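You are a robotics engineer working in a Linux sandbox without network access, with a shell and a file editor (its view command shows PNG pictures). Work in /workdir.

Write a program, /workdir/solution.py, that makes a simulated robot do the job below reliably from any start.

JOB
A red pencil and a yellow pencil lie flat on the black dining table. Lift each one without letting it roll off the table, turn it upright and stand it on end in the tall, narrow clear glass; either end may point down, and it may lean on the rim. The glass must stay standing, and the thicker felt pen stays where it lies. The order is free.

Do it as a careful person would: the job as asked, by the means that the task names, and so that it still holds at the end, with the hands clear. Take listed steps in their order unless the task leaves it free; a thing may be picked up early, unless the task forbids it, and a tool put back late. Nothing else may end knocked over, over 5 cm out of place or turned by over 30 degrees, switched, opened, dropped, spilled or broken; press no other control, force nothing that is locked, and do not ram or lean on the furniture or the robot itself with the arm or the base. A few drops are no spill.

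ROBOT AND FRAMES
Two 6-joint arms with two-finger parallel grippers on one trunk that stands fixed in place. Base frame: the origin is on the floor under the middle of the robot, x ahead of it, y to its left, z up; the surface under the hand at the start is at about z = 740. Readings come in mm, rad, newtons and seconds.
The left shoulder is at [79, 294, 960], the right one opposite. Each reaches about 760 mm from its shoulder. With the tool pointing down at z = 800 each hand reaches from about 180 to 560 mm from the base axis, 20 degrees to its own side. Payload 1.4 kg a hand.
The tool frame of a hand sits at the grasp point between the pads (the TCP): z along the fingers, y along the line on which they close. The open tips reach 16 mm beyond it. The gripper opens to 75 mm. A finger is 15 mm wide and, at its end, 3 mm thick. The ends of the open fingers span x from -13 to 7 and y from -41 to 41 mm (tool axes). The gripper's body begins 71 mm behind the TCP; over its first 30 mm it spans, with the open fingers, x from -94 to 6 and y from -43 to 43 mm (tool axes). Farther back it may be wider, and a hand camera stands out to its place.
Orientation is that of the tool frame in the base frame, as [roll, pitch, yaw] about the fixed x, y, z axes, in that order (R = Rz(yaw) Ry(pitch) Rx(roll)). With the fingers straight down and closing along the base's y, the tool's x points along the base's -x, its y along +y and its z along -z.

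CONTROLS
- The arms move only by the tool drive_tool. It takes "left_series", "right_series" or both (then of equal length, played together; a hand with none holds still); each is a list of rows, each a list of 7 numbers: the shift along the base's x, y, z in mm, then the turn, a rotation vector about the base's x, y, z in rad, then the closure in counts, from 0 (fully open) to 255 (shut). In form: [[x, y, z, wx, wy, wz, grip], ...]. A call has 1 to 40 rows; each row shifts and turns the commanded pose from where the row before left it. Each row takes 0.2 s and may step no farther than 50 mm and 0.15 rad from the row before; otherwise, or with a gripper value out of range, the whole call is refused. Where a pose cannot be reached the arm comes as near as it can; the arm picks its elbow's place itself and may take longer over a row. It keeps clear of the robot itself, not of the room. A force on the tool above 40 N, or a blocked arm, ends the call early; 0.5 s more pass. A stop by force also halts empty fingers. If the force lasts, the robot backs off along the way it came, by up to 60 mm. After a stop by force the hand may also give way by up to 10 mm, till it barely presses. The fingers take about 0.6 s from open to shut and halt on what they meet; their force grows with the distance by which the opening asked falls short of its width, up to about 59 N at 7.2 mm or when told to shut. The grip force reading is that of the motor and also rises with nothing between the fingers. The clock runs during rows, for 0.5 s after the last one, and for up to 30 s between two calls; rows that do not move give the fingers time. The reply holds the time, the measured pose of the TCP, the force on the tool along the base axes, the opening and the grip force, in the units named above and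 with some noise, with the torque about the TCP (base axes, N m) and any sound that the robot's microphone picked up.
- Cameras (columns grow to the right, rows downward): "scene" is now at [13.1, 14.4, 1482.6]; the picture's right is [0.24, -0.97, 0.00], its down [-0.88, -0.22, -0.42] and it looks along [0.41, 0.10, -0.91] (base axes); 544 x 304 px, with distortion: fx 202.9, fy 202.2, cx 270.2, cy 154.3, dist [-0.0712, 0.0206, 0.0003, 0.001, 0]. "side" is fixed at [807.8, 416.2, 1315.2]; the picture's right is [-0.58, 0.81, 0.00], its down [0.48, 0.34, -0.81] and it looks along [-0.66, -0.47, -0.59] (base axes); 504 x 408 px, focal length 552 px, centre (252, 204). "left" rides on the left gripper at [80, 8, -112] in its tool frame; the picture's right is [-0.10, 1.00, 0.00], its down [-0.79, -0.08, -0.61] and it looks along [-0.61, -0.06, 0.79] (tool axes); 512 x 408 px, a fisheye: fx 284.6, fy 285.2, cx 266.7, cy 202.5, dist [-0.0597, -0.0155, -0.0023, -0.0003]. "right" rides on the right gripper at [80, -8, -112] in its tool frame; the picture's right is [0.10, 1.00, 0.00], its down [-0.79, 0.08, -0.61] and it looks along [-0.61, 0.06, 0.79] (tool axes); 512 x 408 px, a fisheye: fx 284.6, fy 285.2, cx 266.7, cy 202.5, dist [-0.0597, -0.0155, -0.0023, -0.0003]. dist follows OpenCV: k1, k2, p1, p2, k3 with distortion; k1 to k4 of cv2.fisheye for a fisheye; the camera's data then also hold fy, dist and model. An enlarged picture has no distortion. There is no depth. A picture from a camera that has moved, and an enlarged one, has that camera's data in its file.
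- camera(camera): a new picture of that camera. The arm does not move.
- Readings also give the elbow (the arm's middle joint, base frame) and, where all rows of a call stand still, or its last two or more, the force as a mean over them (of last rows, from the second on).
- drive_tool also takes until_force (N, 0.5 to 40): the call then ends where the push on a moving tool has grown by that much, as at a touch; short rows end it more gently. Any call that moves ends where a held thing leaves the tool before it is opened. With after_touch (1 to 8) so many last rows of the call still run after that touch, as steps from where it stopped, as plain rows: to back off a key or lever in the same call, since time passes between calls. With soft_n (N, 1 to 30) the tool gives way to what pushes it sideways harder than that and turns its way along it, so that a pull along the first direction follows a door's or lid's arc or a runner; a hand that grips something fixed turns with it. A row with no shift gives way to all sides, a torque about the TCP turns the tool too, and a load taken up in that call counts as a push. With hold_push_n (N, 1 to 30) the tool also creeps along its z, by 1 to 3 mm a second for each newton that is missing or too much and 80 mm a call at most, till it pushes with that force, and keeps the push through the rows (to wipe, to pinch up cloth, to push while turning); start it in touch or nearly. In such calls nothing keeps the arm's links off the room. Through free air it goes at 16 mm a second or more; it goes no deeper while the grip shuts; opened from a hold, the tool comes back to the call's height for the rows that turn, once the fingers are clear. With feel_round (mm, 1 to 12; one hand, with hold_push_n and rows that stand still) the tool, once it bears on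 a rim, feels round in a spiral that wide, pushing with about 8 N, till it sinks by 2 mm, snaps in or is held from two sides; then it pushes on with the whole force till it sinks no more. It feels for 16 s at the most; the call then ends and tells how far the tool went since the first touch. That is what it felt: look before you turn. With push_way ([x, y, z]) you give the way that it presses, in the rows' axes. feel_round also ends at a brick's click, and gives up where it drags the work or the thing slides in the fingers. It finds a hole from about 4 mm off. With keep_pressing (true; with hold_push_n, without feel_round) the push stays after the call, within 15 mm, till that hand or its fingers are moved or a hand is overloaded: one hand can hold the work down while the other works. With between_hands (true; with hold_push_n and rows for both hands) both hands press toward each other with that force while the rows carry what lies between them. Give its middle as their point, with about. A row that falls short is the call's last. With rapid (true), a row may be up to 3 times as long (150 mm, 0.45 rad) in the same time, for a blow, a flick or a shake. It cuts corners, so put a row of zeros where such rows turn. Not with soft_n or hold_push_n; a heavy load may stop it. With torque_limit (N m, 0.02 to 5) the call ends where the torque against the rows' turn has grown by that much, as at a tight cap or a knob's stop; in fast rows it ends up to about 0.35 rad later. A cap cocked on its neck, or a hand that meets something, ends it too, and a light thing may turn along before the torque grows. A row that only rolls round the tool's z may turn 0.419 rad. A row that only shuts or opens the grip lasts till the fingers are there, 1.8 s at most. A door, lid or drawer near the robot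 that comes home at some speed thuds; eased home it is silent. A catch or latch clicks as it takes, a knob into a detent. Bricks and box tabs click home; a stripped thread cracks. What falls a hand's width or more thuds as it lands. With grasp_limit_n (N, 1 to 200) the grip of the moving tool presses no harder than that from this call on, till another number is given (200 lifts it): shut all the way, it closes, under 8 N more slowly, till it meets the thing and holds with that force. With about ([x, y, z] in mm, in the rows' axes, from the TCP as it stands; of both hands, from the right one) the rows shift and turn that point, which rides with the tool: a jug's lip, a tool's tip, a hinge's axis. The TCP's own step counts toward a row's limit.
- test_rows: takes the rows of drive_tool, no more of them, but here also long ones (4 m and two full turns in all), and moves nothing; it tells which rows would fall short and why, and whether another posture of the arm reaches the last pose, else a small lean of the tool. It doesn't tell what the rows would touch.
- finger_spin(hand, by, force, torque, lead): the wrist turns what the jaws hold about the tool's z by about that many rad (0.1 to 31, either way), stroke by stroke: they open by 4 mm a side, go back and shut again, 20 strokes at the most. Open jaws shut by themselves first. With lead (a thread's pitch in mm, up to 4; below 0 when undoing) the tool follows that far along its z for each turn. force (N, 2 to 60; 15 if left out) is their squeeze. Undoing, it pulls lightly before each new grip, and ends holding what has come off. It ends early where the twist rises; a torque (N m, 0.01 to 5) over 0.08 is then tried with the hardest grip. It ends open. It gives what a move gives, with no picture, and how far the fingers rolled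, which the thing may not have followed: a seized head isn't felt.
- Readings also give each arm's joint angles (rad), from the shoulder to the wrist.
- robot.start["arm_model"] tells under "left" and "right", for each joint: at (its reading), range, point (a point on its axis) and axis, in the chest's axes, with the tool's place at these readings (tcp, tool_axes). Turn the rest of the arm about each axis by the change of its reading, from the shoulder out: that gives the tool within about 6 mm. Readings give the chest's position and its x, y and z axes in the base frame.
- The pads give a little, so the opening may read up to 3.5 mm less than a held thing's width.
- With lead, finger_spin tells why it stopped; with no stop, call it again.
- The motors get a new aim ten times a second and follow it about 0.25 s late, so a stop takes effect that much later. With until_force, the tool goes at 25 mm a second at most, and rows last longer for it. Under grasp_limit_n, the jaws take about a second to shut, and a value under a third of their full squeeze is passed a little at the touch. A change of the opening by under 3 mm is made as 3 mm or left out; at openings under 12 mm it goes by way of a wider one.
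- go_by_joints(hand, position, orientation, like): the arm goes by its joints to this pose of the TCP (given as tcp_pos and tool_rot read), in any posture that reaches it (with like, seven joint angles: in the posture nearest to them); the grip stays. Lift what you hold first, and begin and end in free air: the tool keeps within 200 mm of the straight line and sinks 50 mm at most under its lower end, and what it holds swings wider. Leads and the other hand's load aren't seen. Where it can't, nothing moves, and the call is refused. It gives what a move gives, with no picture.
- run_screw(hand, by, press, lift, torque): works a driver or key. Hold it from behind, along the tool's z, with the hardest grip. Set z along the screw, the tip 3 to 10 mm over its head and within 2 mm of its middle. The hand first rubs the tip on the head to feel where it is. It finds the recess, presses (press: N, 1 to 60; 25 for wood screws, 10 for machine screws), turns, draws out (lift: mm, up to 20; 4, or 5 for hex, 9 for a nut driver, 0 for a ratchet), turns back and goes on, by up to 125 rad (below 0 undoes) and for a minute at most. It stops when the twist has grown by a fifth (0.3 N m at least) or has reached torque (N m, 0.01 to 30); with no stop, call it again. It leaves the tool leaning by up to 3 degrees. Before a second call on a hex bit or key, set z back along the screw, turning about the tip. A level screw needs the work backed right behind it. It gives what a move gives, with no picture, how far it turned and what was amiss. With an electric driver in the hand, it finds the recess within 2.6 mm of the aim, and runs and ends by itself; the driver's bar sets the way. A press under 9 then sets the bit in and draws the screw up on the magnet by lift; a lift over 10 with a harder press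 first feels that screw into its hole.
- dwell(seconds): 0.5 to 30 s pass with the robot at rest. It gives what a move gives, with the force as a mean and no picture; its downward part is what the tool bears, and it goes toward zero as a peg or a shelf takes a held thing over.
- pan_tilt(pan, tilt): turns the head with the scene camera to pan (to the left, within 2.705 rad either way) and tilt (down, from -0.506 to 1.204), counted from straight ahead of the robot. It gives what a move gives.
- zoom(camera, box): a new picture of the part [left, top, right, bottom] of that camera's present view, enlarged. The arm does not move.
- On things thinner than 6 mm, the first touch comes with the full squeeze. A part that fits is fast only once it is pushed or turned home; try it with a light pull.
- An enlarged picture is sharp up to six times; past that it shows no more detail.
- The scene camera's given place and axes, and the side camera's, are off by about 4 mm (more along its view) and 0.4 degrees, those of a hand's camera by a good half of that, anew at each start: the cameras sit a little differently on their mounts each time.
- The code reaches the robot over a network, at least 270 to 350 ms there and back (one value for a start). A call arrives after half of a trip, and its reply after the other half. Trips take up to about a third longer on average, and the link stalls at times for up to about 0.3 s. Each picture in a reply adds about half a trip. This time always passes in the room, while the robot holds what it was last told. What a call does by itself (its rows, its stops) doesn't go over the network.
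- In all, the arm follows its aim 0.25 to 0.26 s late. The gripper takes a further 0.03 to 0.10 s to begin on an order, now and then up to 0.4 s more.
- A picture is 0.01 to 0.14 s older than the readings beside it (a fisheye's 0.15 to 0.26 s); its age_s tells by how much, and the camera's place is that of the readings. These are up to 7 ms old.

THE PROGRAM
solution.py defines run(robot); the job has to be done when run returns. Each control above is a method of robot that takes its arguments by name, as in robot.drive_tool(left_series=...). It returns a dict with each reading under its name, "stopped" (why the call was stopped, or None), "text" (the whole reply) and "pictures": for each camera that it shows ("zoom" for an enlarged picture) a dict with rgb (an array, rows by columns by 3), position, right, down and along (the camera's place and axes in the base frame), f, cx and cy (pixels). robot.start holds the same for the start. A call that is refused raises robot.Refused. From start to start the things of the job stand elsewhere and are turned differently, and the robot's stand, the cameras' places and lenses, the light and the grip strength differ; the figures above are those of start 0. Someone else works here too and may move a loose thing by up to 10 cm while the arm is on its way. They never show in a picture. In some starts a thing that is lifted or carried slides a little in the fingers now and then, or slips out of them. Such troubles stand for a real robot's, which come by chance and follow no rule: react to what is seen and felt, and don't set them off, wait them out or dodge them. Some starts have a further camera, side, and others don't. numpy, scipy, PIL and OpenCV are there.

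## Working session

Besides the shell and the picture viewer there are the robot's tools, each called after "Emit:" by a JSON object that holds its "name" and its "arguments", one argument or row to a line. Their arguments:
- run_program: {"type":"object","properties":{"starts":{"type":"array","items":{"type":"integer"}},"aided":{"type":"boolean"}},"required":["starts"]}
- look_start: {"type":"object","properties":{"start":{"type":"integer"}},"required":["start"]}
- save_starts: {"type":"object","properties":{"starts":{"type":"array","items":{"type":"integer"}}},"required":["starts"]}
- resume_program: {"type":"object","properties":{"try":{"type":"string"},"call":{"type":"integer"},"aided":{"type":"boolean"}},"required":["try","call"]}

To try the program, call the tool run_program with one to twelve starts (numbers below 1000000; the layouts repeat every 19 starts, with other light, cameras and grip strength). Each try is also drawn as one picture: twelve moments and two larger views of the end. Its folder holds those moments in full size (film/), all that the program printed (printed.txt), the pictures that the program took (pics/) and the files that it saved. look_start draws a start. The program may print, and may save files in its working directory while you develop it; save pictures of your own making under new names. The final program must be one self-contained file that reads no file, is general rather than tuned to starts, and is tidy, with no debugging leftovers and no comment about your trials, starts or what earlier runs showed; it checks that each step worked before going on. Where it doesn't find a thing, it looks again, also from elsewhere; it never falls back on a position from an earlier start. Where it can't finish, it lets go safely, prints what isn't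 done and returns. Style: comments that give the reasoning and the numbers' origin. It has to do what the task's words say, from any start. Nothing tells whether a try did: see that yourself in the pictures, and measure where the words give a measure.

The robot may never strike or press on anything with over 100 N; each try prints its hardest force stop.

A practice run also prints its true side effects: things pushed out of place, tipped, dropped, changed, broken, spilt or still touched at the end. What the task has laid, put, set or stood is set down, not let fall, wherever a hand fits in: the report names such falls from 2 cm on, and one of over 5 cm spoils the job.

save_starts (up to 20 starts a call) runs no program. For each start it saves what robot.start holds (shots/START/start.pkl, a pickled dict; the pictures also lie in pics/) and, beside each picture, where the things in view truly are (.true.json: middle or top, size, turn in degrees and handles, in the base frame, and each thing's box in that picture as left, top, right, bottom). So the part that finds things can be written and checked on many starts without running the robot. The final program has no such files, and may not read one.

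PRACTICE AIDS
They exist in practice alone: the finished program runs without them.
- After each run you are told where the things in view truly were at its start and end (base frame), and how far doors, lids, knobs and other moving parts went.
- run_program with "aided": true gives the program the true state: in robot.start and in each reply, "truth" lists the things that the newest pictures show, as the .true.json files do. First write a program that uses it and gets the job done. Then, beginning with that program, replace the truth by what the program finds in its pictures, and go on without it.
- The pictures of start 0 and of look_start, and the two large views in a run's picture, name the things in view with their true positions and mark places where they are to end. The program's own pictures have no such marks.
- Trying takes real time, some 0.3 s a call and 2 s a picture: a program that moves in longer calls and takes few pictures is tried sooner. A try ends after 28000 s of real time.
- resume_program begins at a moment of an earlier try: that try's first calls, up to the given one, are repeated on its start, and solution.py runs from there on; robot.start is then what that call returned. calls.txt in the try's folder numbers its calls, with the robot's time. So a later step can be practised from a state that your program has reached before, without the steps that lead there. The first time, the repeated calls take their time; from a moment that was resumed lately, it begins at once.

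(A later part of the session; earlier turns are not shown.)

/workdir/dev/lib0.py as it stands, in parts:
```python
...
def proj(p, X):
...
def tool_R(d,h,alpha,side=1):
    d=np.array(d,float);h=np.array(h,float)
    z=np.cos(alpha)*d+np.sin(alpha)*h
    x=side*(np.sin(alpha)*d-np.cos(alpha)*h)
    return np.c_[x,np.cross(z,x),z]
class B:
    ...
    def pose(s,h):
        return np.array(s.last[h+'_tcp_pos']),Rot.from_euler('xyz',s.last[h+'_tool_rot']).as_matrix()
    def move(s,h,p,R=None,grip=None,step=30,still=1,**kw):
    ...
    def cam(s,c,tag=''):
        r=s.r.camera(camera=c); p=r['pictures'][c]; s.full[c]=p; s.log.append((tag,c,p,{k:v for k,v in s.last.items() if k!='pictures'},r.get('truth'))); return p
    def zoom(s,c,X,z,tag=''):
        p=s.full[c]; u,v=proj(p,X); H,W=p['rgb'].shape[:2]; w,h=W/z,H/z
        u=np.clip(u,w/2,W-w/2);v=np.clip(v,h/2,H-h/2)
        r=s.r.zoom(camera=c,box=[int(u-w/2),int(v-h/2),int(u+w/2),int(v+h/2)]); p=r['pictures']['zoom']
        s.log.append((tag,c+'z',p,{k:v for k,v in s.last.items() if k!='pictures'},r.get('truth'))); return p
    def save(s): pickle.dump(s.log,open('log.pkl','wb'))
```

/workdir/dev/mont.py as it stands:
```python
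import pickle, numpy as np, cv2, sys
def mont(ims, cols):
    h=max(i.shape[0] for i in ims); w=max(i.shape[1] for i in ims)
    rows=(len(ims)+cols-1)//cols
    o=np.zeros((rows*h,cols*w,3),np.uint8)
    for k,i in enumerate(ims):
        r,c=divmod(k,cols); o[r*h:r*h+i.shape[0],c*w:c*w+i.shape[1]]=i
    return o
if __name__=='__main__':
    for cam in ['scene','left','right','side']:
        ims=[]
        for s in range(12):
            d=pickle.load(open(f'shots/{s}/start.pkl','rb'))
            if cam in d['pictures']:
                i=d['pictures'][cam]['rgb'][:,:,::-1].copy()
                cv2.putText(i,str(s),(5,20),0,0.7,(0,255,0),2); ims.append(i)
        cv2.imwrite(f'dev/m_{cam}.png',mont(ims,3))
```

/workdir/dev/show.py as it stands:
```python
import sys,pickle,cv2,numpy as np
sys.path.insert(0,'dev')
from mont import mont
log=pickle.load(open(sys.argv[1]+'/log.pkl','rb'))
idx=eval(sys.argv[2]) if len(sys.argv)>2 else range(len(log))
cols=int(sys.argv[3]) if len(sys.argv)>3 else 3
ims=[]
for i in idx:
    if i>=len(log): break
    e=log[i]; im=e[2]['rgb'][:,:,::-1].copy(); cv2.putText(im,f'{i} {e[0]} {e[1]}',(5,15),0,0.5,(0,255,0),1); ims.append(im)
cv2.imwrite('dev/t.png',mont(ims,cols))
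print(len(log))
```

View /workdir/dev/t.png

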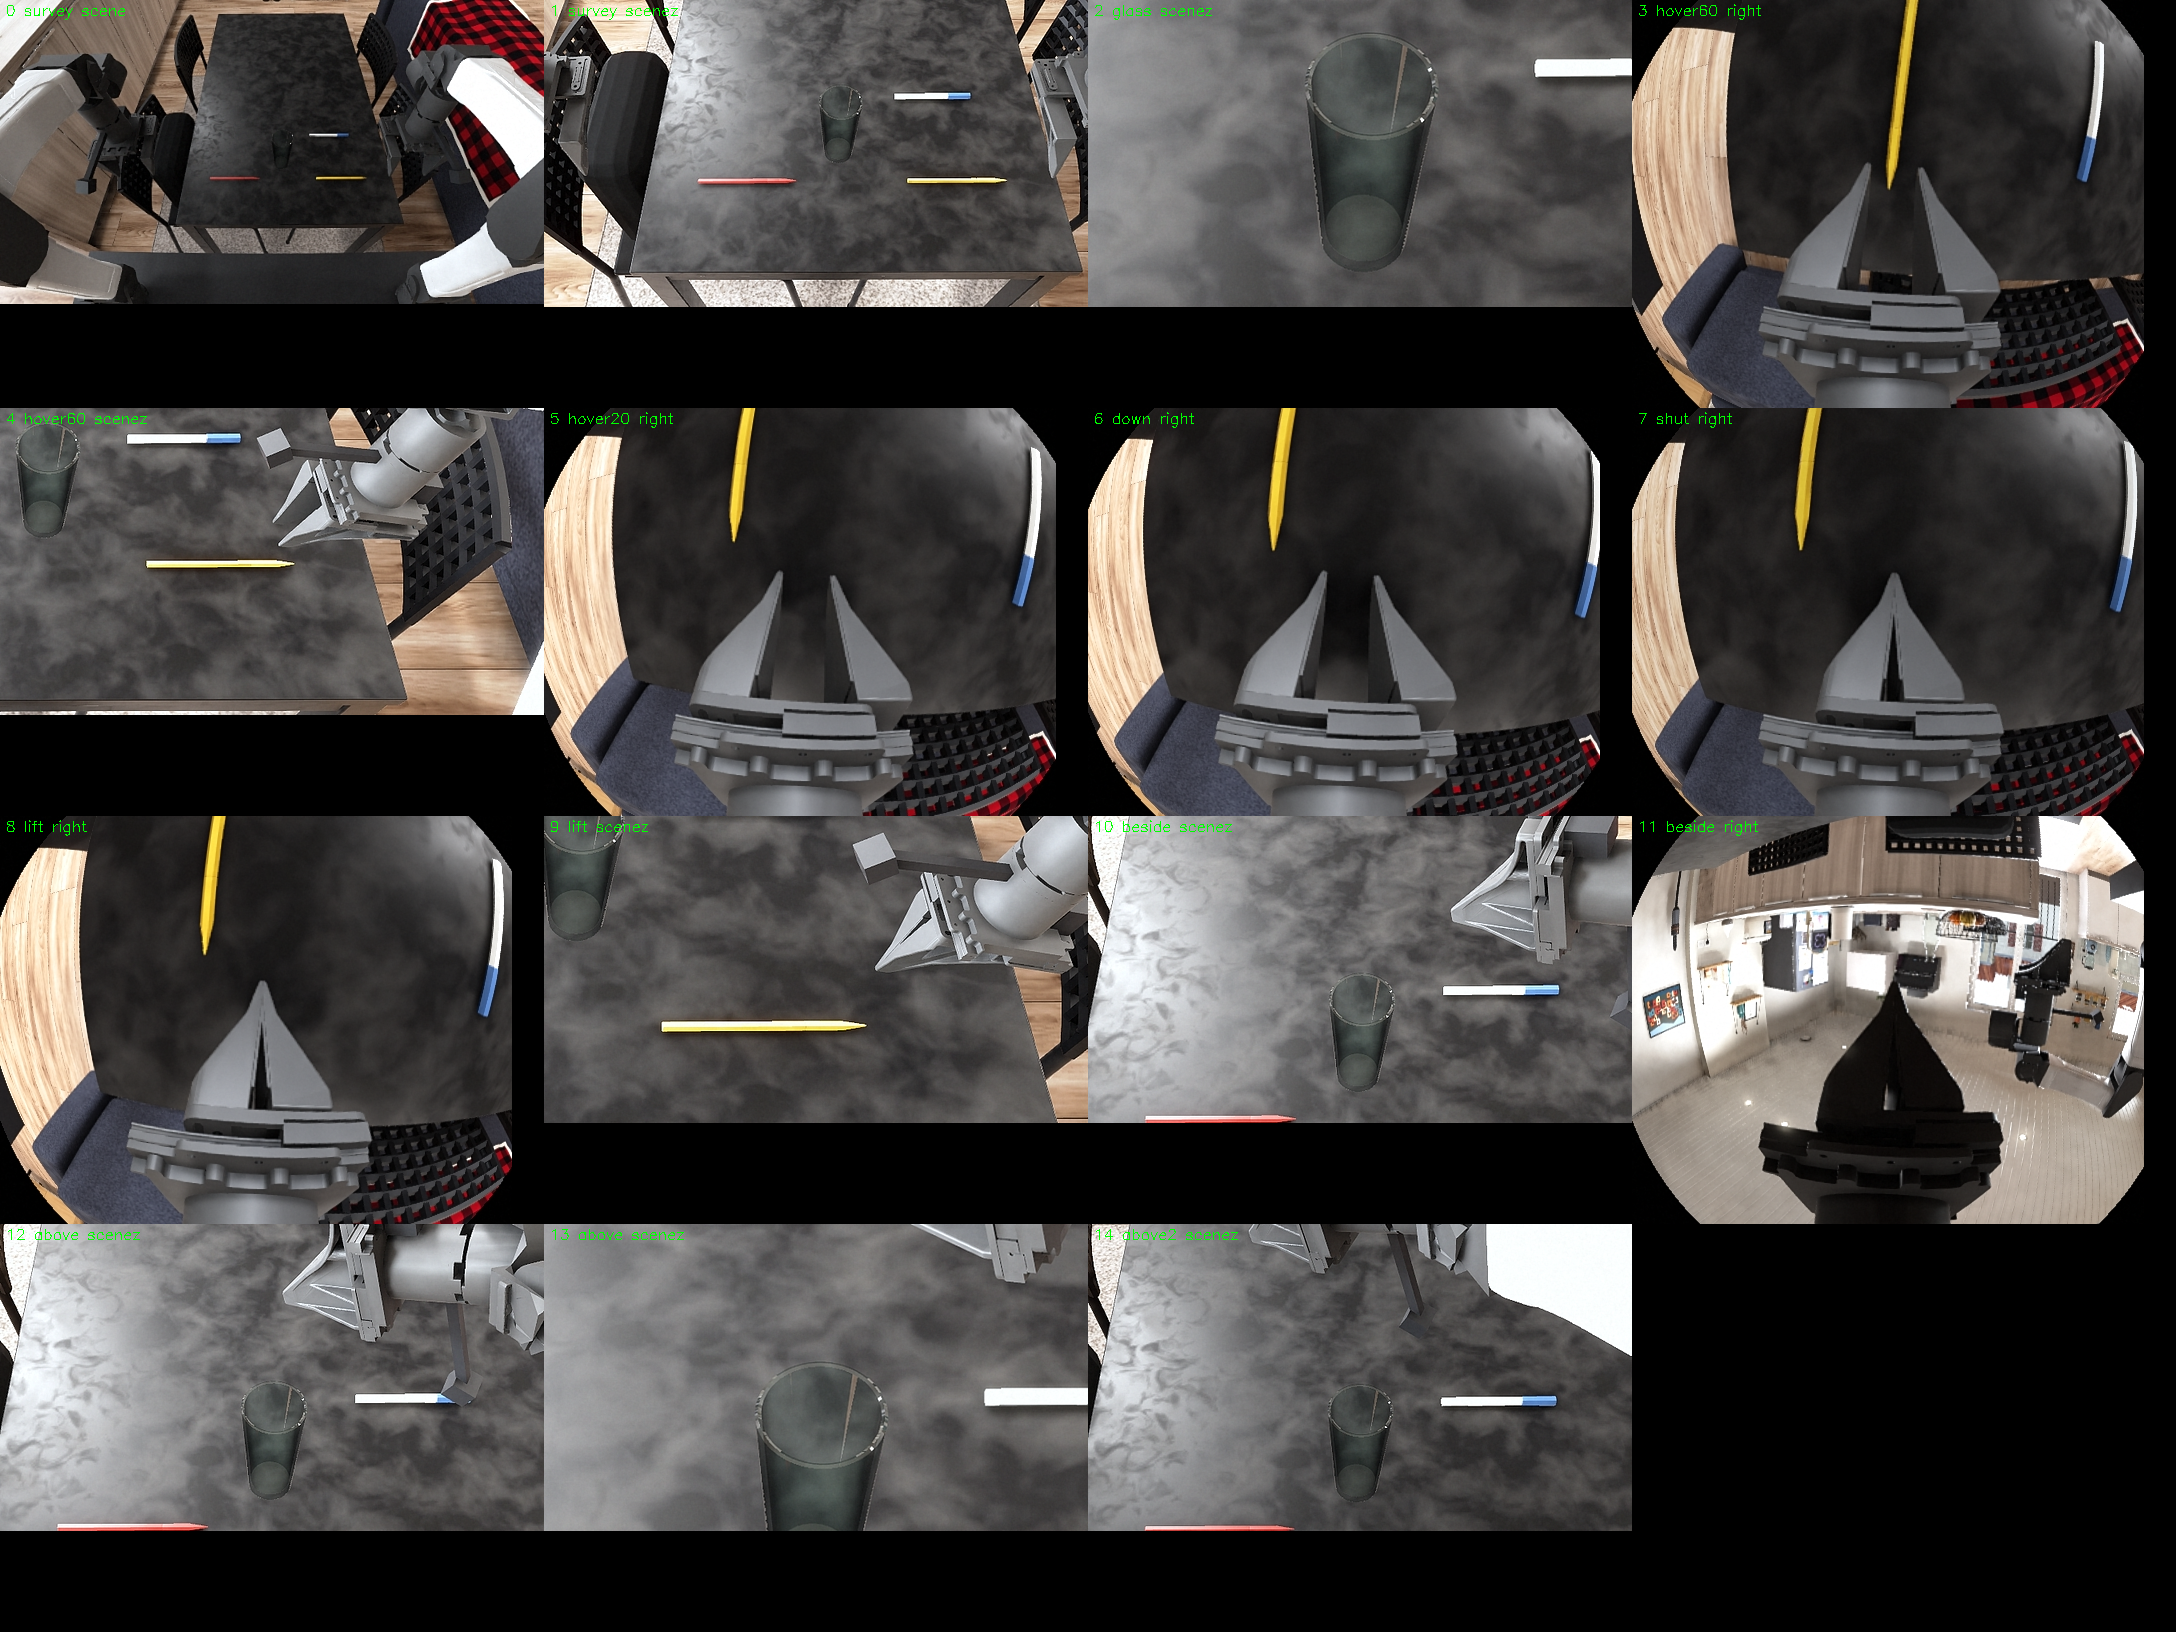

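```bash
cd /workdir; for s in 101 102 105 107 108 109 110 111 112; do python3 - <<EOF
import pickle
log=pickle.load(open('runs/005_start$s/log.pkl','rb'))
print($s,[(e[0],e[3].get('right_gripper_width'),e[3].get('left_gripper_width')) for e in log if e[0]=='shut'])
EOF
done; python3 dev/show.py runs/005_start102 "[3,5,6,7,10,12,13,14,15,16,17,18,19,20,28,30,31,33,34,35,36,37,38]" 4
```

```text
101 [('shut', 6.6, 74.9), ('shut', 18.9, 6.6)]
102 [('shut', 0.0, 75.0), ('shut', 18.9, 6.5)]
105 [('shut', 6.5, 75.1), ('shut', 19.4, 6.8)]
107 [('shut', 0.0, 75.0), ('shut', 19.0, 6.1)]
108 [('shut', 6.8, 74.9), ('shut', 18.7, 6.5)]
109 [('shut', 0.0, 75.0), ('shut', 18.9, 6.2)]
110 [('shut', 0.0, 75.0), ('shut', 19.0, 6.9)]
111 [('shut', 6.1, 75.1), ('shut', 19.0, 6.1)]
112 [('shut', 6.8, 75.0), ('shut', 18.6, 6.5)]
39
```

View /workdir/dev/t.png

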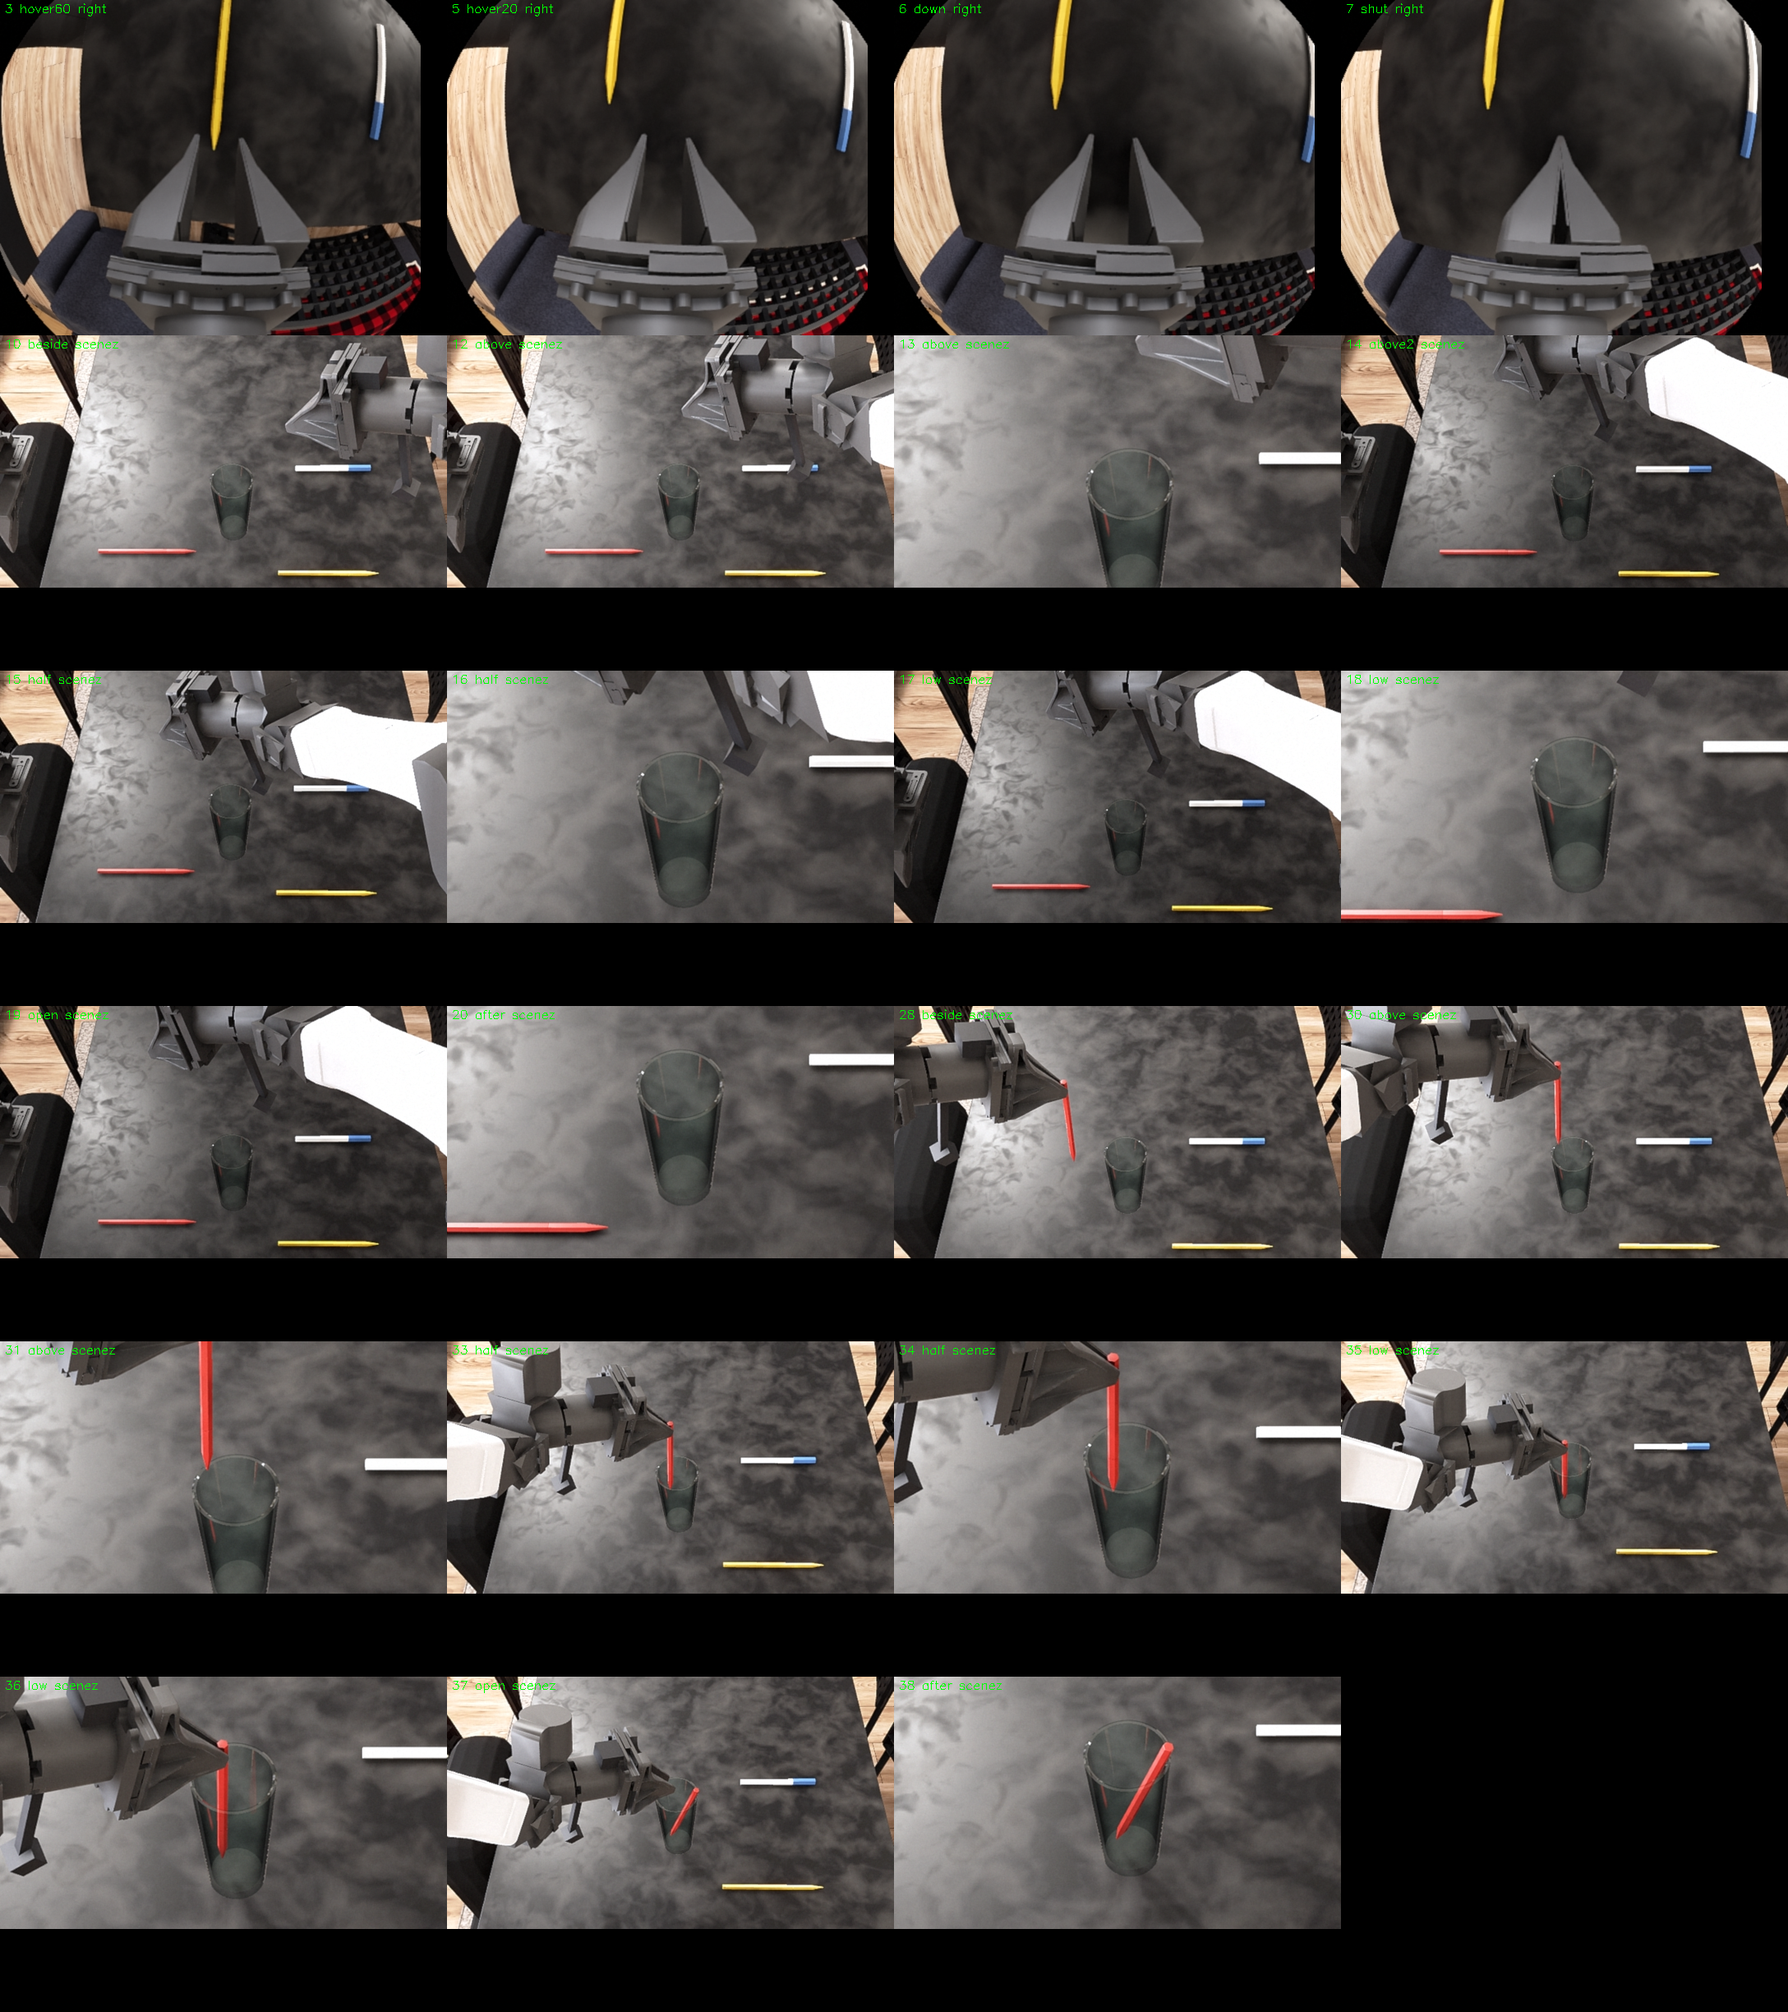

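```bash
cd /workdir; cat > dev/aid2.py <<'EOF'
def pens(tr): return [t for t in tr if t['name']=='coloured pencil']
def glass(tr): return np.array([t for t in tr if t['name']=='tall glass' and 'centre' in t][0]['centre'])
def headcam(p0,pan,tilt):
    al=np.array([np.cos(tilt)*np.cos(pan),np.cos(tilt)*np.sin(pan),-np.sin(tilt)]); ri=np.array([np.sin(pan),-np.cos(pan),0]); dn=np.cross(al,ri)
    q=dict(p0); q.update(along=al,right=ri,down=dn,position=np.array([-46,0.1,1557.6])+3.5*np.array([np.cos(pan),np.sin(pan),0])-20.7*dn+92*al); return q
def poses(p0,pts):
    out=[]
    for sg in (1,-1):
        best=None
        for pan in np.arange(0,1.5,0.05)*sg:
            for tilt in np.arange(0.5,1.2,0.05):
                q=headcam(p0,pan,tilt); uv=proj(q,pts); d=pts-q['position']
                ang=np.arccos(d@q['along']/np.linalg.norm(d,axis=1))
                if (uv>12).all() and (uv<[532,292]).all() and ang.max()<0.85:
                    s=q['position'][1]*sg
                    if best is None or s>best[0]: best=(s,pan,tilt)
        out.append(best[1:])
    return out
def zoomon(b,pts,tag,pad=6):
    q=headcam(b.full['scene'],*b.last['head pan, tilt']); uv=proj(q,pts); lo=np.maximum(uv.min(0)-pad,0); hi=np.minimum(uv.max(0)+pad,[544,304])
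    r=b.r.zoom(camera='scene',box=[int(lo[0]),int(lo[1]),int(hi[0]),int(hi[1])]); p=r['pictures']['zoom']
    b.log.append((tag,'scenez',p,{k:v for k,v in b.last.items() if k!='pictures'},r.get('truth'))); return p
def cyl(G,z0,z1,r=36): return np.array([[G[0]+a,G[1]+c,z] for a,c in((r,0),(-r,0),(0,r),(0,-r)) for z in (z0,z1)])
def run(robot):
    b=B(robot)
    import builtins; out=open('full.txt','w'); pr=builtins.print
    globals()['print']=lambda *a: pr(*a,file=out)
    try: go(robot,b)
    finally: b.save(); out.close()
def go(robot,b):
    b.move('right',[300,-300,1000]); b.move('left',[300,300,1000])
    b.last=robot.pan_tilt(pan=0.0,tilt=1.0); b.cam('scene','survey')
    b.zoom('scene',[470,0,740],2,'survey'); tr=b.log[-1][4]
    G=glass(tr); zoomon(b,cyl(G,740,881),'glass')
    PP=sorted([np.array(t['centre']) for t in pens(tr)],key=lambda c:c[1])
    for c in PP: zoomon(b,np.array([c+[0,90,0],c-[0,90,0]]),'pencil')
    HP=poses(b.full['scene'],cyl(G,740,1000)); print(HP)
    for hp in HP:
        b.last=robot.pan_tilt(pan=float(hp[0]),tilt=float(hp[1])); b.cam('scene','cal')
        zoomon(b,cyl(G,740,881),'glass'); zoomon(b,cyl(G,740,740,170),'table')
    al=np.radians(75); DN=np.array([0,0,-1.]); UP=-DN
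    for k,(h,c,sg,g) in enumerate((('right',PP[0],1,25),('left',PP[1],-1,15))):
        Gt=np.array([0,0,14.]); d=np.array([0,sg,0.])
        for att in range(3):
            R=tool_R(d,DN,al)
            gp=c-d*(80-g); gp[2]=743.5
            tcp=gp-R@Gt
            b.move(h,tcp+UP*180,R,grip=170)
            b.move(h,tcp+UP*60); b.cam(h,'hover60')
            b.move(h,tcp+UP*20); b.cam(h,'hover20')
            t=min(pens(b.log[-1][4]),key=lambda t:np.linalg.norm(np.array(t['centre'])-c))
            if np.linalg.norm(np.array(t['centre'])-c)<5: break
            print('MOVED',c,t); c=np.array(t['centre']); y=np.radians(t['yaw']); d=np.array([np.cos(y),np.sin(y),0]); d*=np.sign(d[1]*sg)
            b.move(h,tcp+UP*180)
        e=b.pose(h)[0]-b.cmd[h][0]; e[2]=0; tcp=tcp-e
        for z in (6,0,-4,-8,-12):
            b.move(h,tcp+UP*z,still=2)
        b.cam(h,'down')
        b.move(h,b.cmd[h][0],grip=255,grasp_limit_n=25,still=5)
        b.cam(h,'shut')
        b.move(h,tcp+UP*30,step=10); b.cam(h,'lift')
        b.move(h,tcp+UP*200)
        if b.last[h+'_gripper_width']<3:
            print('LOST'); b.cmd[h]=b.pose(h); b.move(h,[300,-sg*300,1000],tool_R([-1,0,0],DN,np.pi/2)); continue
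        los=np.arctan2(G[1],G[0]); az=los+np.radians(60)*sg; hh=np.array([np.cos(az),np.sin(az),0])
        R2=tool_R(DN,hh,al); ln=160-g
        top=np.array([G[0],G[1],881+55+ln])
        b.move(h,top-hh*70-R2@Gt,R2)
        dt=np.array([np.sin(al),0,np.cos(al)])
        def look(tag):
            p,Rm=b.pose(h); gp=p+Rm@Gt; tip=gp+Rm@dt*ln
            pts=np.vstack([cyl(G,740,881),cyl(tip,tip[2]-25,gp[2]+40,25)])
            HP.reverse()
            for i,hp in enumerate(HP):
                if i or tag=='beside': b.last=robot.pan_tilt(pan=float(hp[0]),tilt=float(hp[1]))
                zoomon(b,pts,tag,2)
            tr=b.log[-1][4]
            t=min(pens(tr),key=lambda t:np.linalg.norm(np.array(t['centre'])-p-(Rm@dt)*60)); print(tag,t,'pred',gp+Rm@dt*(80-g),glass(tr))
            return t,glass(tr)
        t,G=look('beside')
        if b.last[h+'_gripper_width']<3:
            print('LOST'); b.cmd[h]=b.pose(h); b.move(h,[300,-sg*300,1000],tool_R([-1,0,0],DN,np.pi/2)); continue
        off=np.array([0,0,0]) if h=='right' else np.array([0,8,0])
        e=np.array([G[0],G[1],881+35+80])+off-t['centre']
        b.move(h,b.cmd[h][0]+e); t,G=look('above')
        e=(G+off-np.array(t['centre'])); e[2]=0
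        b.move(h,b.cmd[h][0]+e*0.8+DN*5)
        b.move(h,b.cmd[h][0]+DN*80,step=15); t,G=look('half')
        b.move(h,b.cmd[h][0]+DN*(t['centre'][2]-80-749-4),step=10); t,G=look('low'); b.cam(h,'low')
        b.move(h,b.cmd[h][0],grip=190,still=4)
        b.move(h,b.cmd[h][0]-hh*60+UP*50,step=10)
        b.move(h,[300,-sg*300,1000],tool_R([-1,0,0],DN,np.pi/2))
        HP.reverse()
        for i,hp in enumerate(HP):
            if i: b.last=robot.pan_tilt(pan=float(hp[0]),tilt=float(hp[1]))
            zoomon(b,cyl(G,740,915),'after')
        print(pens(b.log[-1][4]))
EOF
cat dev/lib0.py dev/aid2.py > solution.py; python3 -c "import ast;ast.parse(open('solution.py').read())"; python3 - <<'EOF'
import json,glob
for s in range(19):
    T=json.load(open(glob.glob(f'/workdir/shots/{s}/pics/*scene*.true.json')[0]))['things']
    r=[t for t in T if t['name']=='coloured pencil']; r.sort(key=lambda t:-t['centre'][1])
    g=[t for t in T if t['name']=='tall glass' and 'centre' in t]
    b=[t for t in T if t['name']=='backpack']
    print(s,[t['centre'][:2] for t in r],[t['centre'][:2] for t in g],[t['centre'][:2] for t in b])
EOF
```

```text
0 [[370.0, 215.0], [370.0, -125.0]] [[411.0, 73.0]] [[500.0, 439.0]]
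1 [[470.0, 115.0], [470.0, -225.0]] [[513.0, -31.0]] [[600.0, 339.0]]
2 [[420.0, 165.0], [420.0, -175.0]] [[488.0, 17.0]] []
3 [[470.0, 115.0], [470.0, -225.0]] [[493.0, -31.0]] []
4 [[420.0, 115.0], [420.0, -225.0]] [[409.0, -28.0]] [[550.0, 339.0]]
5 [[370.0, 115.0], [370.0, -225.0]] [[446.0, -27.0]] [[500.0, 339.0]]
6 [[370.0, 215.0], [370.0, -125.0]] [[420.0, 68.0]] []
7 [[420.0, 165.0], [420.0, -175.0]] [[465.0, 24.0]] []
8 [[370.0, 165.0], [370.0, -175.0]] [[444.0, 21.0]] []
9 [[420.0, 115.0], [420.0, -225.0]] [[478.0, -33.0]] []
10 [[470.0, 165.0], [470.0, -175.0]] [[512.0, 19.0]] []
11 [[420.0, 165.0], [420.0, -175.0]] [[486.0, 18.0]] []
12 [[420.0, 215.0], [420.0, -125.0]] [[567.0, 72.0]] []
13 [[420.0, 165.0], [420.0, -175.0]] [[562.0, 19.0]] []
14 [[420.0, 165.0], [420.0, -175.0]] [[432.0, 21.0]] []
15 [[470.0, 165.0], [470.0, -175.0]] [[540.0, -5.0]] [[600.0, 389.0]]
16 [[420.0, 165.0], [420.0, -175.0]] [[490.0, -5.0]] []
17 [[470.0, 165.0], [470.0, -175.0]] [[540.0, -5.0]] []
18 [[420.0, 165.0], [420.0, -175.0]] [[490.0, -5.0]] [[550.0, 389.0]]
```

Emit:
{"name": "run_program", "arguments": {
  "starts": [113,114,115,116,117,118,119,120,121,122,123,124],
  "aided": true
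}}

```text
start 113: the program ran to its end; ended at 151 s after 98 calls; force stops 0; side effects: none; picture: runs/006_start113/film.png
truly, at the start (base frame, mm): coloured pencil middle [420.0, 165.0, 744.0], turned -90.0 degrees; tall glass top [490.0, -5.0, 749.0], turned -90.0 degrees; coloured pencil middle [420.0, -175.0, 744.0], turned -90.0 degrees; tall glass middle [490.0, -5.0, 810.0], turned -90.0 degrees; felt pen middle [590.0, -155.0, 746.0], turned -90.0 degrees
truly, at the end (base frame, mm): coloured pencil middle [501.0, -8.0, 827.0], turned 154.0 degrees; tall glass top [490.0, -5.0, 749.0], turned -90.0 degrees; coloured pencil middle [504.0, 5.0, 829.0], turned 51.0 degrees; tall glass middle [490.0, -5.0, 810.0], turned -90.0 degrees; felt pen middle [590.0, -155.0, 746.0], turned -90.0 degrees

start 114: the program ran to its end; ended at 146 s after 98 calls; force stops 0; side effects: none; picture: runs/006_start114/film.png
truly, at the start (base frame, mm): coloured pencil middle [370.0, 215.0, 744.0], turned -90.0 degrees; tall glass top [411.0, 73.0, 749.0], turned 2.0 degrees; coloured pencil middle [370.0, -125.0, 744.0], turned -90.0 degrees; tall glass middle [411.0, 73.0, 810.0], turned 2.0 degrees; felt pen middle [540.0, -105.0, 746.0], turned -90.0 degrees; backpack middle [500.0, 439.0, 622.0]
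truly, at the end (base frame, mm): coloured pencil middle [424.0, 82.0, 828.0], turned -166.0 degrees; tall glass top [411.0, 73.0, 749.0], turned 2.0 degrees; coloured pencil middle [406.0, 62.0, 828.0], turned -138.0 degrees; tall glass middle [411.0, 73.0, 810.0], turned 2.0 degrees; felt pen middle [540.0, -105.0, 746.0], turned -90.0 degrees

start 115: the program ran to its end; ended at 154 s after 104 calls; force stops 0; side effects: none; picture: runs/006_start115/film.png
truly, at the start (base frame, mm): coloured pencil middle [470.0, 115.0, 744.0], turned -90.0 degrees; tall glass top [513.0, -31.0, 749.0], turned -174.0 degrees; coloured pencil middle [470.0, -225.0, 744.0], turned -90.0 degrees; tall glass middle [513.0, -31.0, 810.0], turned -174.0 degrees; felt pen middle [640.0, -205.0, 746.0], turned -90.0 degrees; backpack middle [600.0, 339.0, 622.0]
truly, at the end (base frame, mm): coloured pencil middle [523.0, -33.0, 827.0], turned 140.0 degrees; tall glass top [513.0, -31.0, 749.0], turned -174.0 degrees; coloured pencil middle [508.0, -42.0, 828.0], turned -130.0 degrees; tall glass middle [513.0, -31.0, 810.0], turned -174.0 degrees; felt pen middle [640.0, -205.0, 746.0], turned -90.0 degrees

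start 116: the program ran to its end; ended at 146 s after 98 calls; force stops 0; side effects: none; picture: runs/006_start116/film.png
truly, at the start (base frame, mm): coloured pencil middle [420.0, 165.0, 744.0], turned -90.0 degrees; tall glass top [488.0, 17.0, 749.0], turned 88.0 degrees; coloured pencil middle [420.0, -175.0, 744.0], turned -90.0 degrees; tall glass middle [488.0, 17.0, 810.0], turned 88.0 degrees; felt pen middle [590.0, -155.0, 746.0], turned -90.0 degrees
truly, at the end (base frame, mm): coloured pencil middle [496.0, 8.0, 827.0], turned 99.0 degrees; tall glass top [488.0, 17.0, 749.0], turned 88.0 degrees; coloured pencil middle [481.0, 6.0, 828.0], turned -119.0 degrees; tall glass middle [488.0, 17.0, 810.0], turned 88.0 degrees; felt pen middle [590.0, -155.0, 746.0], turned -90.0 degrees

start 117: the program ran to its end; ended at 107 s after 74 calls; force stops 0; side effects: none; picture: runs/006_start117/film.png
truly, at the start (base frame, mm): coloured pencil middle [470.0, 115.0, 744.0], turned -90.0 degrees; tall glass top [493.0, -31.0, 749.0], turned 5.0 degrees; coloured pencil middle [470.0, -225.0, 744.0], turned -90.0 degrees; tall glass middle [493.0, -31.0, 810.0], turned 5.0 degrees
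truly, at the end (base frame, mm): coloured pencil middle [490.0, -15.0, 828.0], turned -46.0 degrees; tall glass top [493.0, -31.0, 749.0], turned 5.0 degrees; coloured pencil middle [478.0, -243.0, 744.0], turned -97.0 degrees; tall glass middle [493.0, -31.0, 810.0], turned 5.0 degrees; felt pen middle [640.0, -205.0, 746.0], turned -90.0 degrees

start 118: the program ran to its end; ended at 147 s after 98 calls; force stops 0; side effects: none; picture: runs/006_start118/film.png
truly, at the start (base frame, mm): coloured pencil middle [420.0, 115.0, 744.0], turned -90.0 degrees; tall glass top [409.0, -28.0, 749.0], turned -93.0 degrees; coloured pencil middle [420.0, -225.0, 744.0], turned -90.0 degrees; tall glass middle [409.0, -28.0, 810.0], turned -93.0 degrees; felt pen middle [590.0, -205.0, 746.0], turned -90.0 degrees
truly, at the end (base frame, mm): coloured pencil middle [405.0, -36.0, 826.0], turned 71.0 degrees; tall glass top [409.0, -28.0, 749.0], turned -93.0 degrees; coloured pencil middle [416.0, -39.0, 828.0], turned -72.0 degrees; tall glass middle [409.0, -28.0, 810.0], turned -93.0 degrees; felt pen middle [590.0, -205.0, 746.0], turned -90.0 degrees

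start 119: the program ran to its end; ended at 152 s after 98 calls; force stops 0; side effects: none; picture: runs/006_start119/film.png
truly, at the start (base frame, mm): coloured pencil middle [370.0, 115.0, 744.0], turned -90.0 degrees; tall glass top [446.0, -27.0, 749.0], turned 89.0 degrees; coloured pencil middle [370.0, -225.0, 744.0], turned -90.0 degrees; tall glass middle [446.0, -27.0, 810.0], turned 89.0 degrees; felt pen middle [540.0, -205.0, 746.0], turned -90.0 degrees; backpack middle [500.0, 339.0, 622.0]
truly, at the end (base frame, mm): coloured pencil middle [449.0, -33.0, 825.0], turned 81.0 degrees; tall glass top [446.0, -27.0, 749.0], turned 89.0 degrees; coloured pencil middle [441.0, -38.0, 828.0], turned -135.0 degrees; felt pen middle [540.0, -205.0, 746.0], turned -90.0 degrees; tall glass middle [446.0, -27.0, 810.0], turned 89.0 degrees; backpack middle [500.0, 339.0, 622.0]

start 120: the program ran to its end; ended at 115 s after 74 calls; force stops 0; side effects: none; picture: runs/006_start120/film.png
truly, at the start (base frame, mm): coloured pencil middle [370.0, 215.0, 744.0], turned -90.0 degrees; tall glass top [420.0, 68.0, 749.0], turned -2.0 degrees; coloured pencil middle [370.0, -125.0, 744.0], turned -90.0 degrees; tall glass middle [420.0, 68.0, 810.0], turned -2.0 degrees; felt pen middle [540.0, -105.0, 746.0], turned -90.0 degrees; backpack middle [500.0, 439.0, 622.0]
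truly, at the end (base frame, mm): coloured pencil middle [361.0, 215.0, 744.0], turned -92.0 degrees; tall glass top [420.0, 68.0, 749.0], turned -2.0 degrees; coloured pencil middle [425.0, 82.0, 829.0], turned 82.0 degrees; tall glass middle [420.0, 68.0, 810.0], turned -2.0 degrees; felt pen middle [540.0, -105.0, 746.0], turned -90.0 degrees

start 121: the program ran to its end; ended at 150 s after 98 calls; force stops 0; side effects: none; picture: runs/006_start121/film.png
truly, at the start (base frame, mm): coloured pencil middle [420.0, 165.0, 744.0], turned -90.0 degrees; tall glass top [465.0, 24.0, 749.0], turned -179.0 degrees; coloured pencil middle [420.0, -175.0, 744.0], turned -90.0 degrees; tall glass middle [465.0, 24.0, 810.0], turned -179.0 degrees; felt pen middle [590.0, -155.0, 746.0], turned -90.0 degrees
truly, at the end (base frame, mm): coloured pencil middle [457.0, 17.0, 827.0], turned 52.0 degrees; tall glass top [465.0, 24.0, 749.0], turned -179.0 degrees; coloured pencil middle [481.0, 23.0, 829.0], turned 3.0 degrees; tall glass middle [465.0, 24.0, 810.0], turned -179.0 degrees; felt pen middle [590.0, -155.0, 746.0], turned -90.0 degrees

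start 122: the program ran to its end; ended at 158 s after 98 calls; force stops 0; side effects: none; picture: runs/006_start122/film.png
truly, at the start (base frame, mm): coloured pencil middle [370.0, 165.0, 744.0], turned -90.0 degrees; tall glass top [444.0, 21.0, 749.0], turned 92.0 degrees; coloured pencil middle [370.0, -175.0, 744.0], turned -90.0 degrees; tall glass middle [444.0, 21.0, 810.0], turned 92.0 degrees; felt pen middle [540.0, -155.0, 746.0], turned -90.0 degrees
truly, at the end (base frame, mm): coloured pencil middle [439.0, 36.0, 828.0], turned -39.0 degrees; tall glass top [444.0, 21.0, 749.0], turned 92.0 degrees; coloured pencil middle [437.0, 12.0, 827.0], turned -151.0 degrees; tall glass middle [444.0, 21.0, 810.0], turned 92.0 degrees; felt pen middle [540.0, -155.0, 746.0], turned -90.0 degrees; backpack middle [500.0, 389.0, 622.0]

start 123: the program ran to its end; ended at 121 s after 80 calls; force stops 0; side effects: none; picture: runs/006_start123/film.png
truly, at the start (base frame, mm): coloured pencil middle [420.0, 115.0, 744.0], turned -90.0 degrees; tall glass top [478.0, -33.0, 749.0], turned 3.0 degrees; coloured pencil middle [420.0, -225.0, 744.0], turned -90.0 degrees; tall glass middle [478.0, -33.0, 810.0], turned 3.0 degrees; felt pen middle [590.0, -205.0, 746.0], turned -90.0 degrees
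truly, at the end (base frame, mm): coloured pencil middle [423.0, 116.0, 744.0], turned -87.0 degrees; tall glass top [478.0, -33.0, 749.0], turned 3.0 degrees; coloured pencil middle [487.0, -21.0, 829.0], turned 56.0 degrees; tall glass middle [478.0, -33.0, 810.0], turned 3.0 degrees; felt pen middle [590.0, -205.0, 746.0], turned -90.0 degrees

start 124: the program ran to its end; ended at 72 s after 50 calls; force stops 0; side effects: none; picture: runs/006_start124/film.png
truly, at the start (base frame, mm): coloured pencil middle [470.0, 165.0, 744.0], turned -90.0 degrees; tall glass top [512.0, 19.0, 749.0], turned -88.0 degrees; coloured pencil middle [470.0, -175.0, 744.0], turned -90.0 degrees; tall glass middle [512.0, 19.0, 810.0], turned -88.0 degrees; felt pen middle [640.0, -155.0, 746.0], turned -90.0 degrees
truly, at the end (base frame, mm): coloured pencil middle [454.0, 184.0, 744.0], turned -94.0 degrees; tall glass top [512.0, 19.0, 749.0], turned -88.0 degrees; coloured pencil middle [472.0, -138.0, 744.0], turned 95.0 degrees; tall glass middle [512.0, 19.0, 810.0], turned -88.0 degrees; felt pen middle [640.0, -155.0, 746.0], turned -90.0 degrees
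```

```bash
cd /workdir; for s in 117 120 123 124; do echo == $s; grep -B6 LOST runs/006_start$s/full.txt | cut -c1-230; done; grep MOVED runs/006*/full.txt | cut -c1-220; cat runs/006_start124/calls.txt | sed -n 15,50p | cut -c1-200
```

```text
== 117
move right [ 469.   -283.25  753.02] err [ 0.3  -0.65  4.68] [-0.62 -0.59  0.26] None F [-0.1, -0.3, 2.7] w 24.6 0.1 t 27.2
move right [ 469.   -283.25  749.02] err [ 0.3  -0.25  4.78] [-0.5  -0.48  0.29] None F [-0.2, 0.3, 1.9] w 24.6 0.1 t 28.6
move right [ 469.   -283.25  745.02] err [ 0.3  -0.15  8.68] [-0.5  -0.48  0.29] None F [-1.9, -0.1, 3.6] w 24.8 0.6 t 30.1
move right [ 469.   -283.25  745.02] err [2.3  0.65 9.38] [ 0.3  -0.81  0.08] None F [-0.5, 0.1, 4.4] w 5.8 26.4 t 33.3
move right [ 469.   -283.25  787.02] err [-4.5   2.25 -6.12] [0.59 0.81 0.12] None F [0.6, -1.1, -2.3] w 5.6 25.2 t 35.9
move right [ 469.   -283.25  957.02] err [ -1.1    0.75 -67.92] [ 0.53  0.64 -0.04] stopped in row 4 (right hand): the held thing left the tool; the commanded pose is now the measured one F [-0.7, 0.5, -2.3] w 0.0 38.2 t 37.8
LOST
== 120
move left [369.   283.15 753.02] err [1.   0.55 5.28] [ 0.5  -0.48 -0.29] None F [-1.3, -0.2, 4.3] w 24.5 0.0 t 98.7
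move left [369.   283.15 749.02] err [1.2  0.15 8.88] [ 0.27 -0.48 -0.29] None F [-4.1, -0.2, 7.5] w 24.2 0.0 t 100.2
move left [369.   283.15 745.02] err [ 1.2  -0.05 12.58] [-0.53 -0.47  0.  ] None F [-4.1, 1.1, 9.6] w 24.2 0.2 t 101.7
move left [369.   283.15 745.02] err [ 7.4   0.25 12.38] [-0.82 -1.63  0.15] None F [-3.4, 1.1, 8.5] w 6.7 40.7 t 105.1
move left [369.   283.15 787.02] err [-2.6  -1.95 -2.82] [-0.7   0.59 -0.17] stopped in row 6 (left hand): the held thing left the tool; the commanded pose is now the measured one F [2.3, 1.0, -1.6] w 0.0 0.0 t 107.8
move left [369.   283.15 957.02] err [-5.1  -2.35 -8.62] [-0.93  1.47 -0.02] None F [0.3, 0.1, -2.4] w 0.0 0.0 t 110.6
LOST
== 123
move left [416.9  181.95 753.02] err [3.9  1.65 3.18] [ 0.5  -0.59  0.03] None F [-0.3, 0.2, 1.0] w 25.1 0.0 t 104.2
move left [416.9  181.95 749.02] err [4.   1.85 4.18] [ 0.5  -0.59  0.03] None F [0.4, 0.9, 2.6] w 25.1 0.0 t 105.7
move left [416.9  181.95 745.02] err [4.   1.95 8.08] [ 0.39 -0.59  0.03] None F [-2.6, 1.2, 4.9] w 25.3 0.4 t 107.1
move left [416.9  181.95 745.02] err [1.6  0.15 7.48] [-0.58 -0.02  0.11] None F [-2.6, 0.5, 5.1] w 6.8 27.1 t 110.7
move left [416.9  181.95 787.02] err [-2.5   1.05 -4.42] [-0.41  0.81  0.11] stopped in row 6 (left hand): the held thing left the tool; the commanded pose is now the measured one F [-0.9, 1.3, -0.2] w 0.0 41.0 t 113.8
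move left [416.9  181.95 957.02] err [-4.8   1.55 -9.42] [-0.31  1.63  0.18] None F [-0.3, -0.1, -1.9] w 0.0 40.4 t 116.5
LOST
== 124
move right [ 469.3  -230.35  753.02] err [ 1.6  -3.95  4.98] [-0.33 -0.7  -0.  ] None F [0.3, -0.1, 1.7] w 24.8 0.0 t 28.1
move right [ 469.3  -230.35  749.02] err [ 2.1  -3.85  7.28] [-0.27 -0.75  0.04] None F [-1.2, -0.7, 3.5] w 24.8 0.3 t 29.5
move right [ 469.3  -230.35  745.02] err [ 2.2  -3.95 11.18] [-0.1  -0.64  0.01] None F [-2.9, -1.4, 5.3] w 24.8 0.4 t 31.0
move right [ 469.3  -230.35  745.02] err [ 2.5  -2.65 10.58] [ 0.19 -0.7   0.11] None F [-3.2, -0.1, 5.3] w 6.5 41.5 t 34.3
move right [ 469.3  -230.35  787.02] err [-4.   -1.65 -7.32] [0.3  0.97 0.05] None F [-2.1, -0.6, -2.5] w 6.5 42.1 t 36.9
move right [ 469.3  -230.35  957.02] err [ 0.1  -1.85 -7.92] [0.19 1.08 0.02] stopped in row 7 (right hand): the held thing left the tool; the commanded pose is now the measured one F [0.7, 1.1, -0.1] w 0.0 38.6 t 40.1
LOST
--
move left [467.5  230.95 753.02] err [3.6  3.55 5.08] [ 0.39 -0.25 -0.06] None F [-0.5, 1.3, 2.8] w 24.5 0.0 t 56.2
move left [467.5  230.95 749.02] err [3.7  3.45 8.68] [ 0.39 -0.25 -0.06] None F [-1.7, 0.7, 4.0] w 24.5 0.1 t 57.6
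move left [467.5  230.95 745.02] err [ 3.6   3.25 12.28] [ 0.22 -0.31 -0.04] None F [-2.3, 0.3, 6.8] w 24.5 0.1 t 59.1
move left [467.5  230.95 745.02] err [ 8.6   3.05 12.38] [-0.19 -1.25  0.15] None F [-2.0, 0.0, 4.6] w 6.8 42.0 t 62.6
move left [467.5  230.95 787.02] err [-3.6   2.85 -7.82] [-0.31  1.41  0.24] None F [1.5, 0.6, -2.9] w 6.8 41.9 t 65.0
move left [467.5  230.95 957.02] err [ -0.2    3.75 -62.82] [-0.13  1.36  0.25] stopped in row 5 (left hand): the held thing left the tool; the commanded pose is now the measured one F [-0.5, 0.0, -1.0] w 0.0 38.7 t 67.5
LOST
runs/006_start115/full.txt:MOVED [ 470. -225.  744.] {'name': 'coloured pencil', 'centre': [394.0, -198.0, 744.0], 'size': [160.0, 8.0, 7.0], 'yaw': -82.0, 'tilt': 0, 'foot_top_z': [740.0, 747.0]}
runs/006_start123/full.txt:MOVED [ 420. -225.  744.] {'name': 'coloured pencil', 'centre': [337.0, -230.0, 744.0], 'size': [160.0, 8.0, 7.0], 'yaw': -77.0, 'tilt': 0, 'foot_top_z': [740.0, 747.0]}
15 15.1 s zoom
16 15.5 s zoom
17 19.5 s drive_tool
18 21.3 s drive_tool
19 21.6 s camera
20 23.1 s drive_tool
21 23.5 s camera
22 25.1 s drive_tool
23 26.5 s drive_tool
24 28.1 s drive_tool
25 29.5 s drive_tool
26 31.0 s drive_tool
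27 31.3 s camera
28 34.3 s drive_tool
29 34.6 s camera
30 36.9 s drive_tool
31 37.2 s camera
32 40.1 s drive_tool
33 43.9 s drive_tool
34 47.7 s drive_tool
35 49.5 s drive_tool
36 49.9 s camera
37 51.5 s drive_tool
38 51.8 s camera
39 53.3 s drive_tool
40 54.7 s drive_tool
41 56.2 s drive_tool
42 57.6 s drive_tool
43 59.1 s drive_tool
44 59.4 s camera
45 62.6 s drive_tool
46 62.9 s camera
47 65.0 s drive_tool
48 65.3 s camera
49 67.5 s drive_tool
50 71.5 s drive_tool
```

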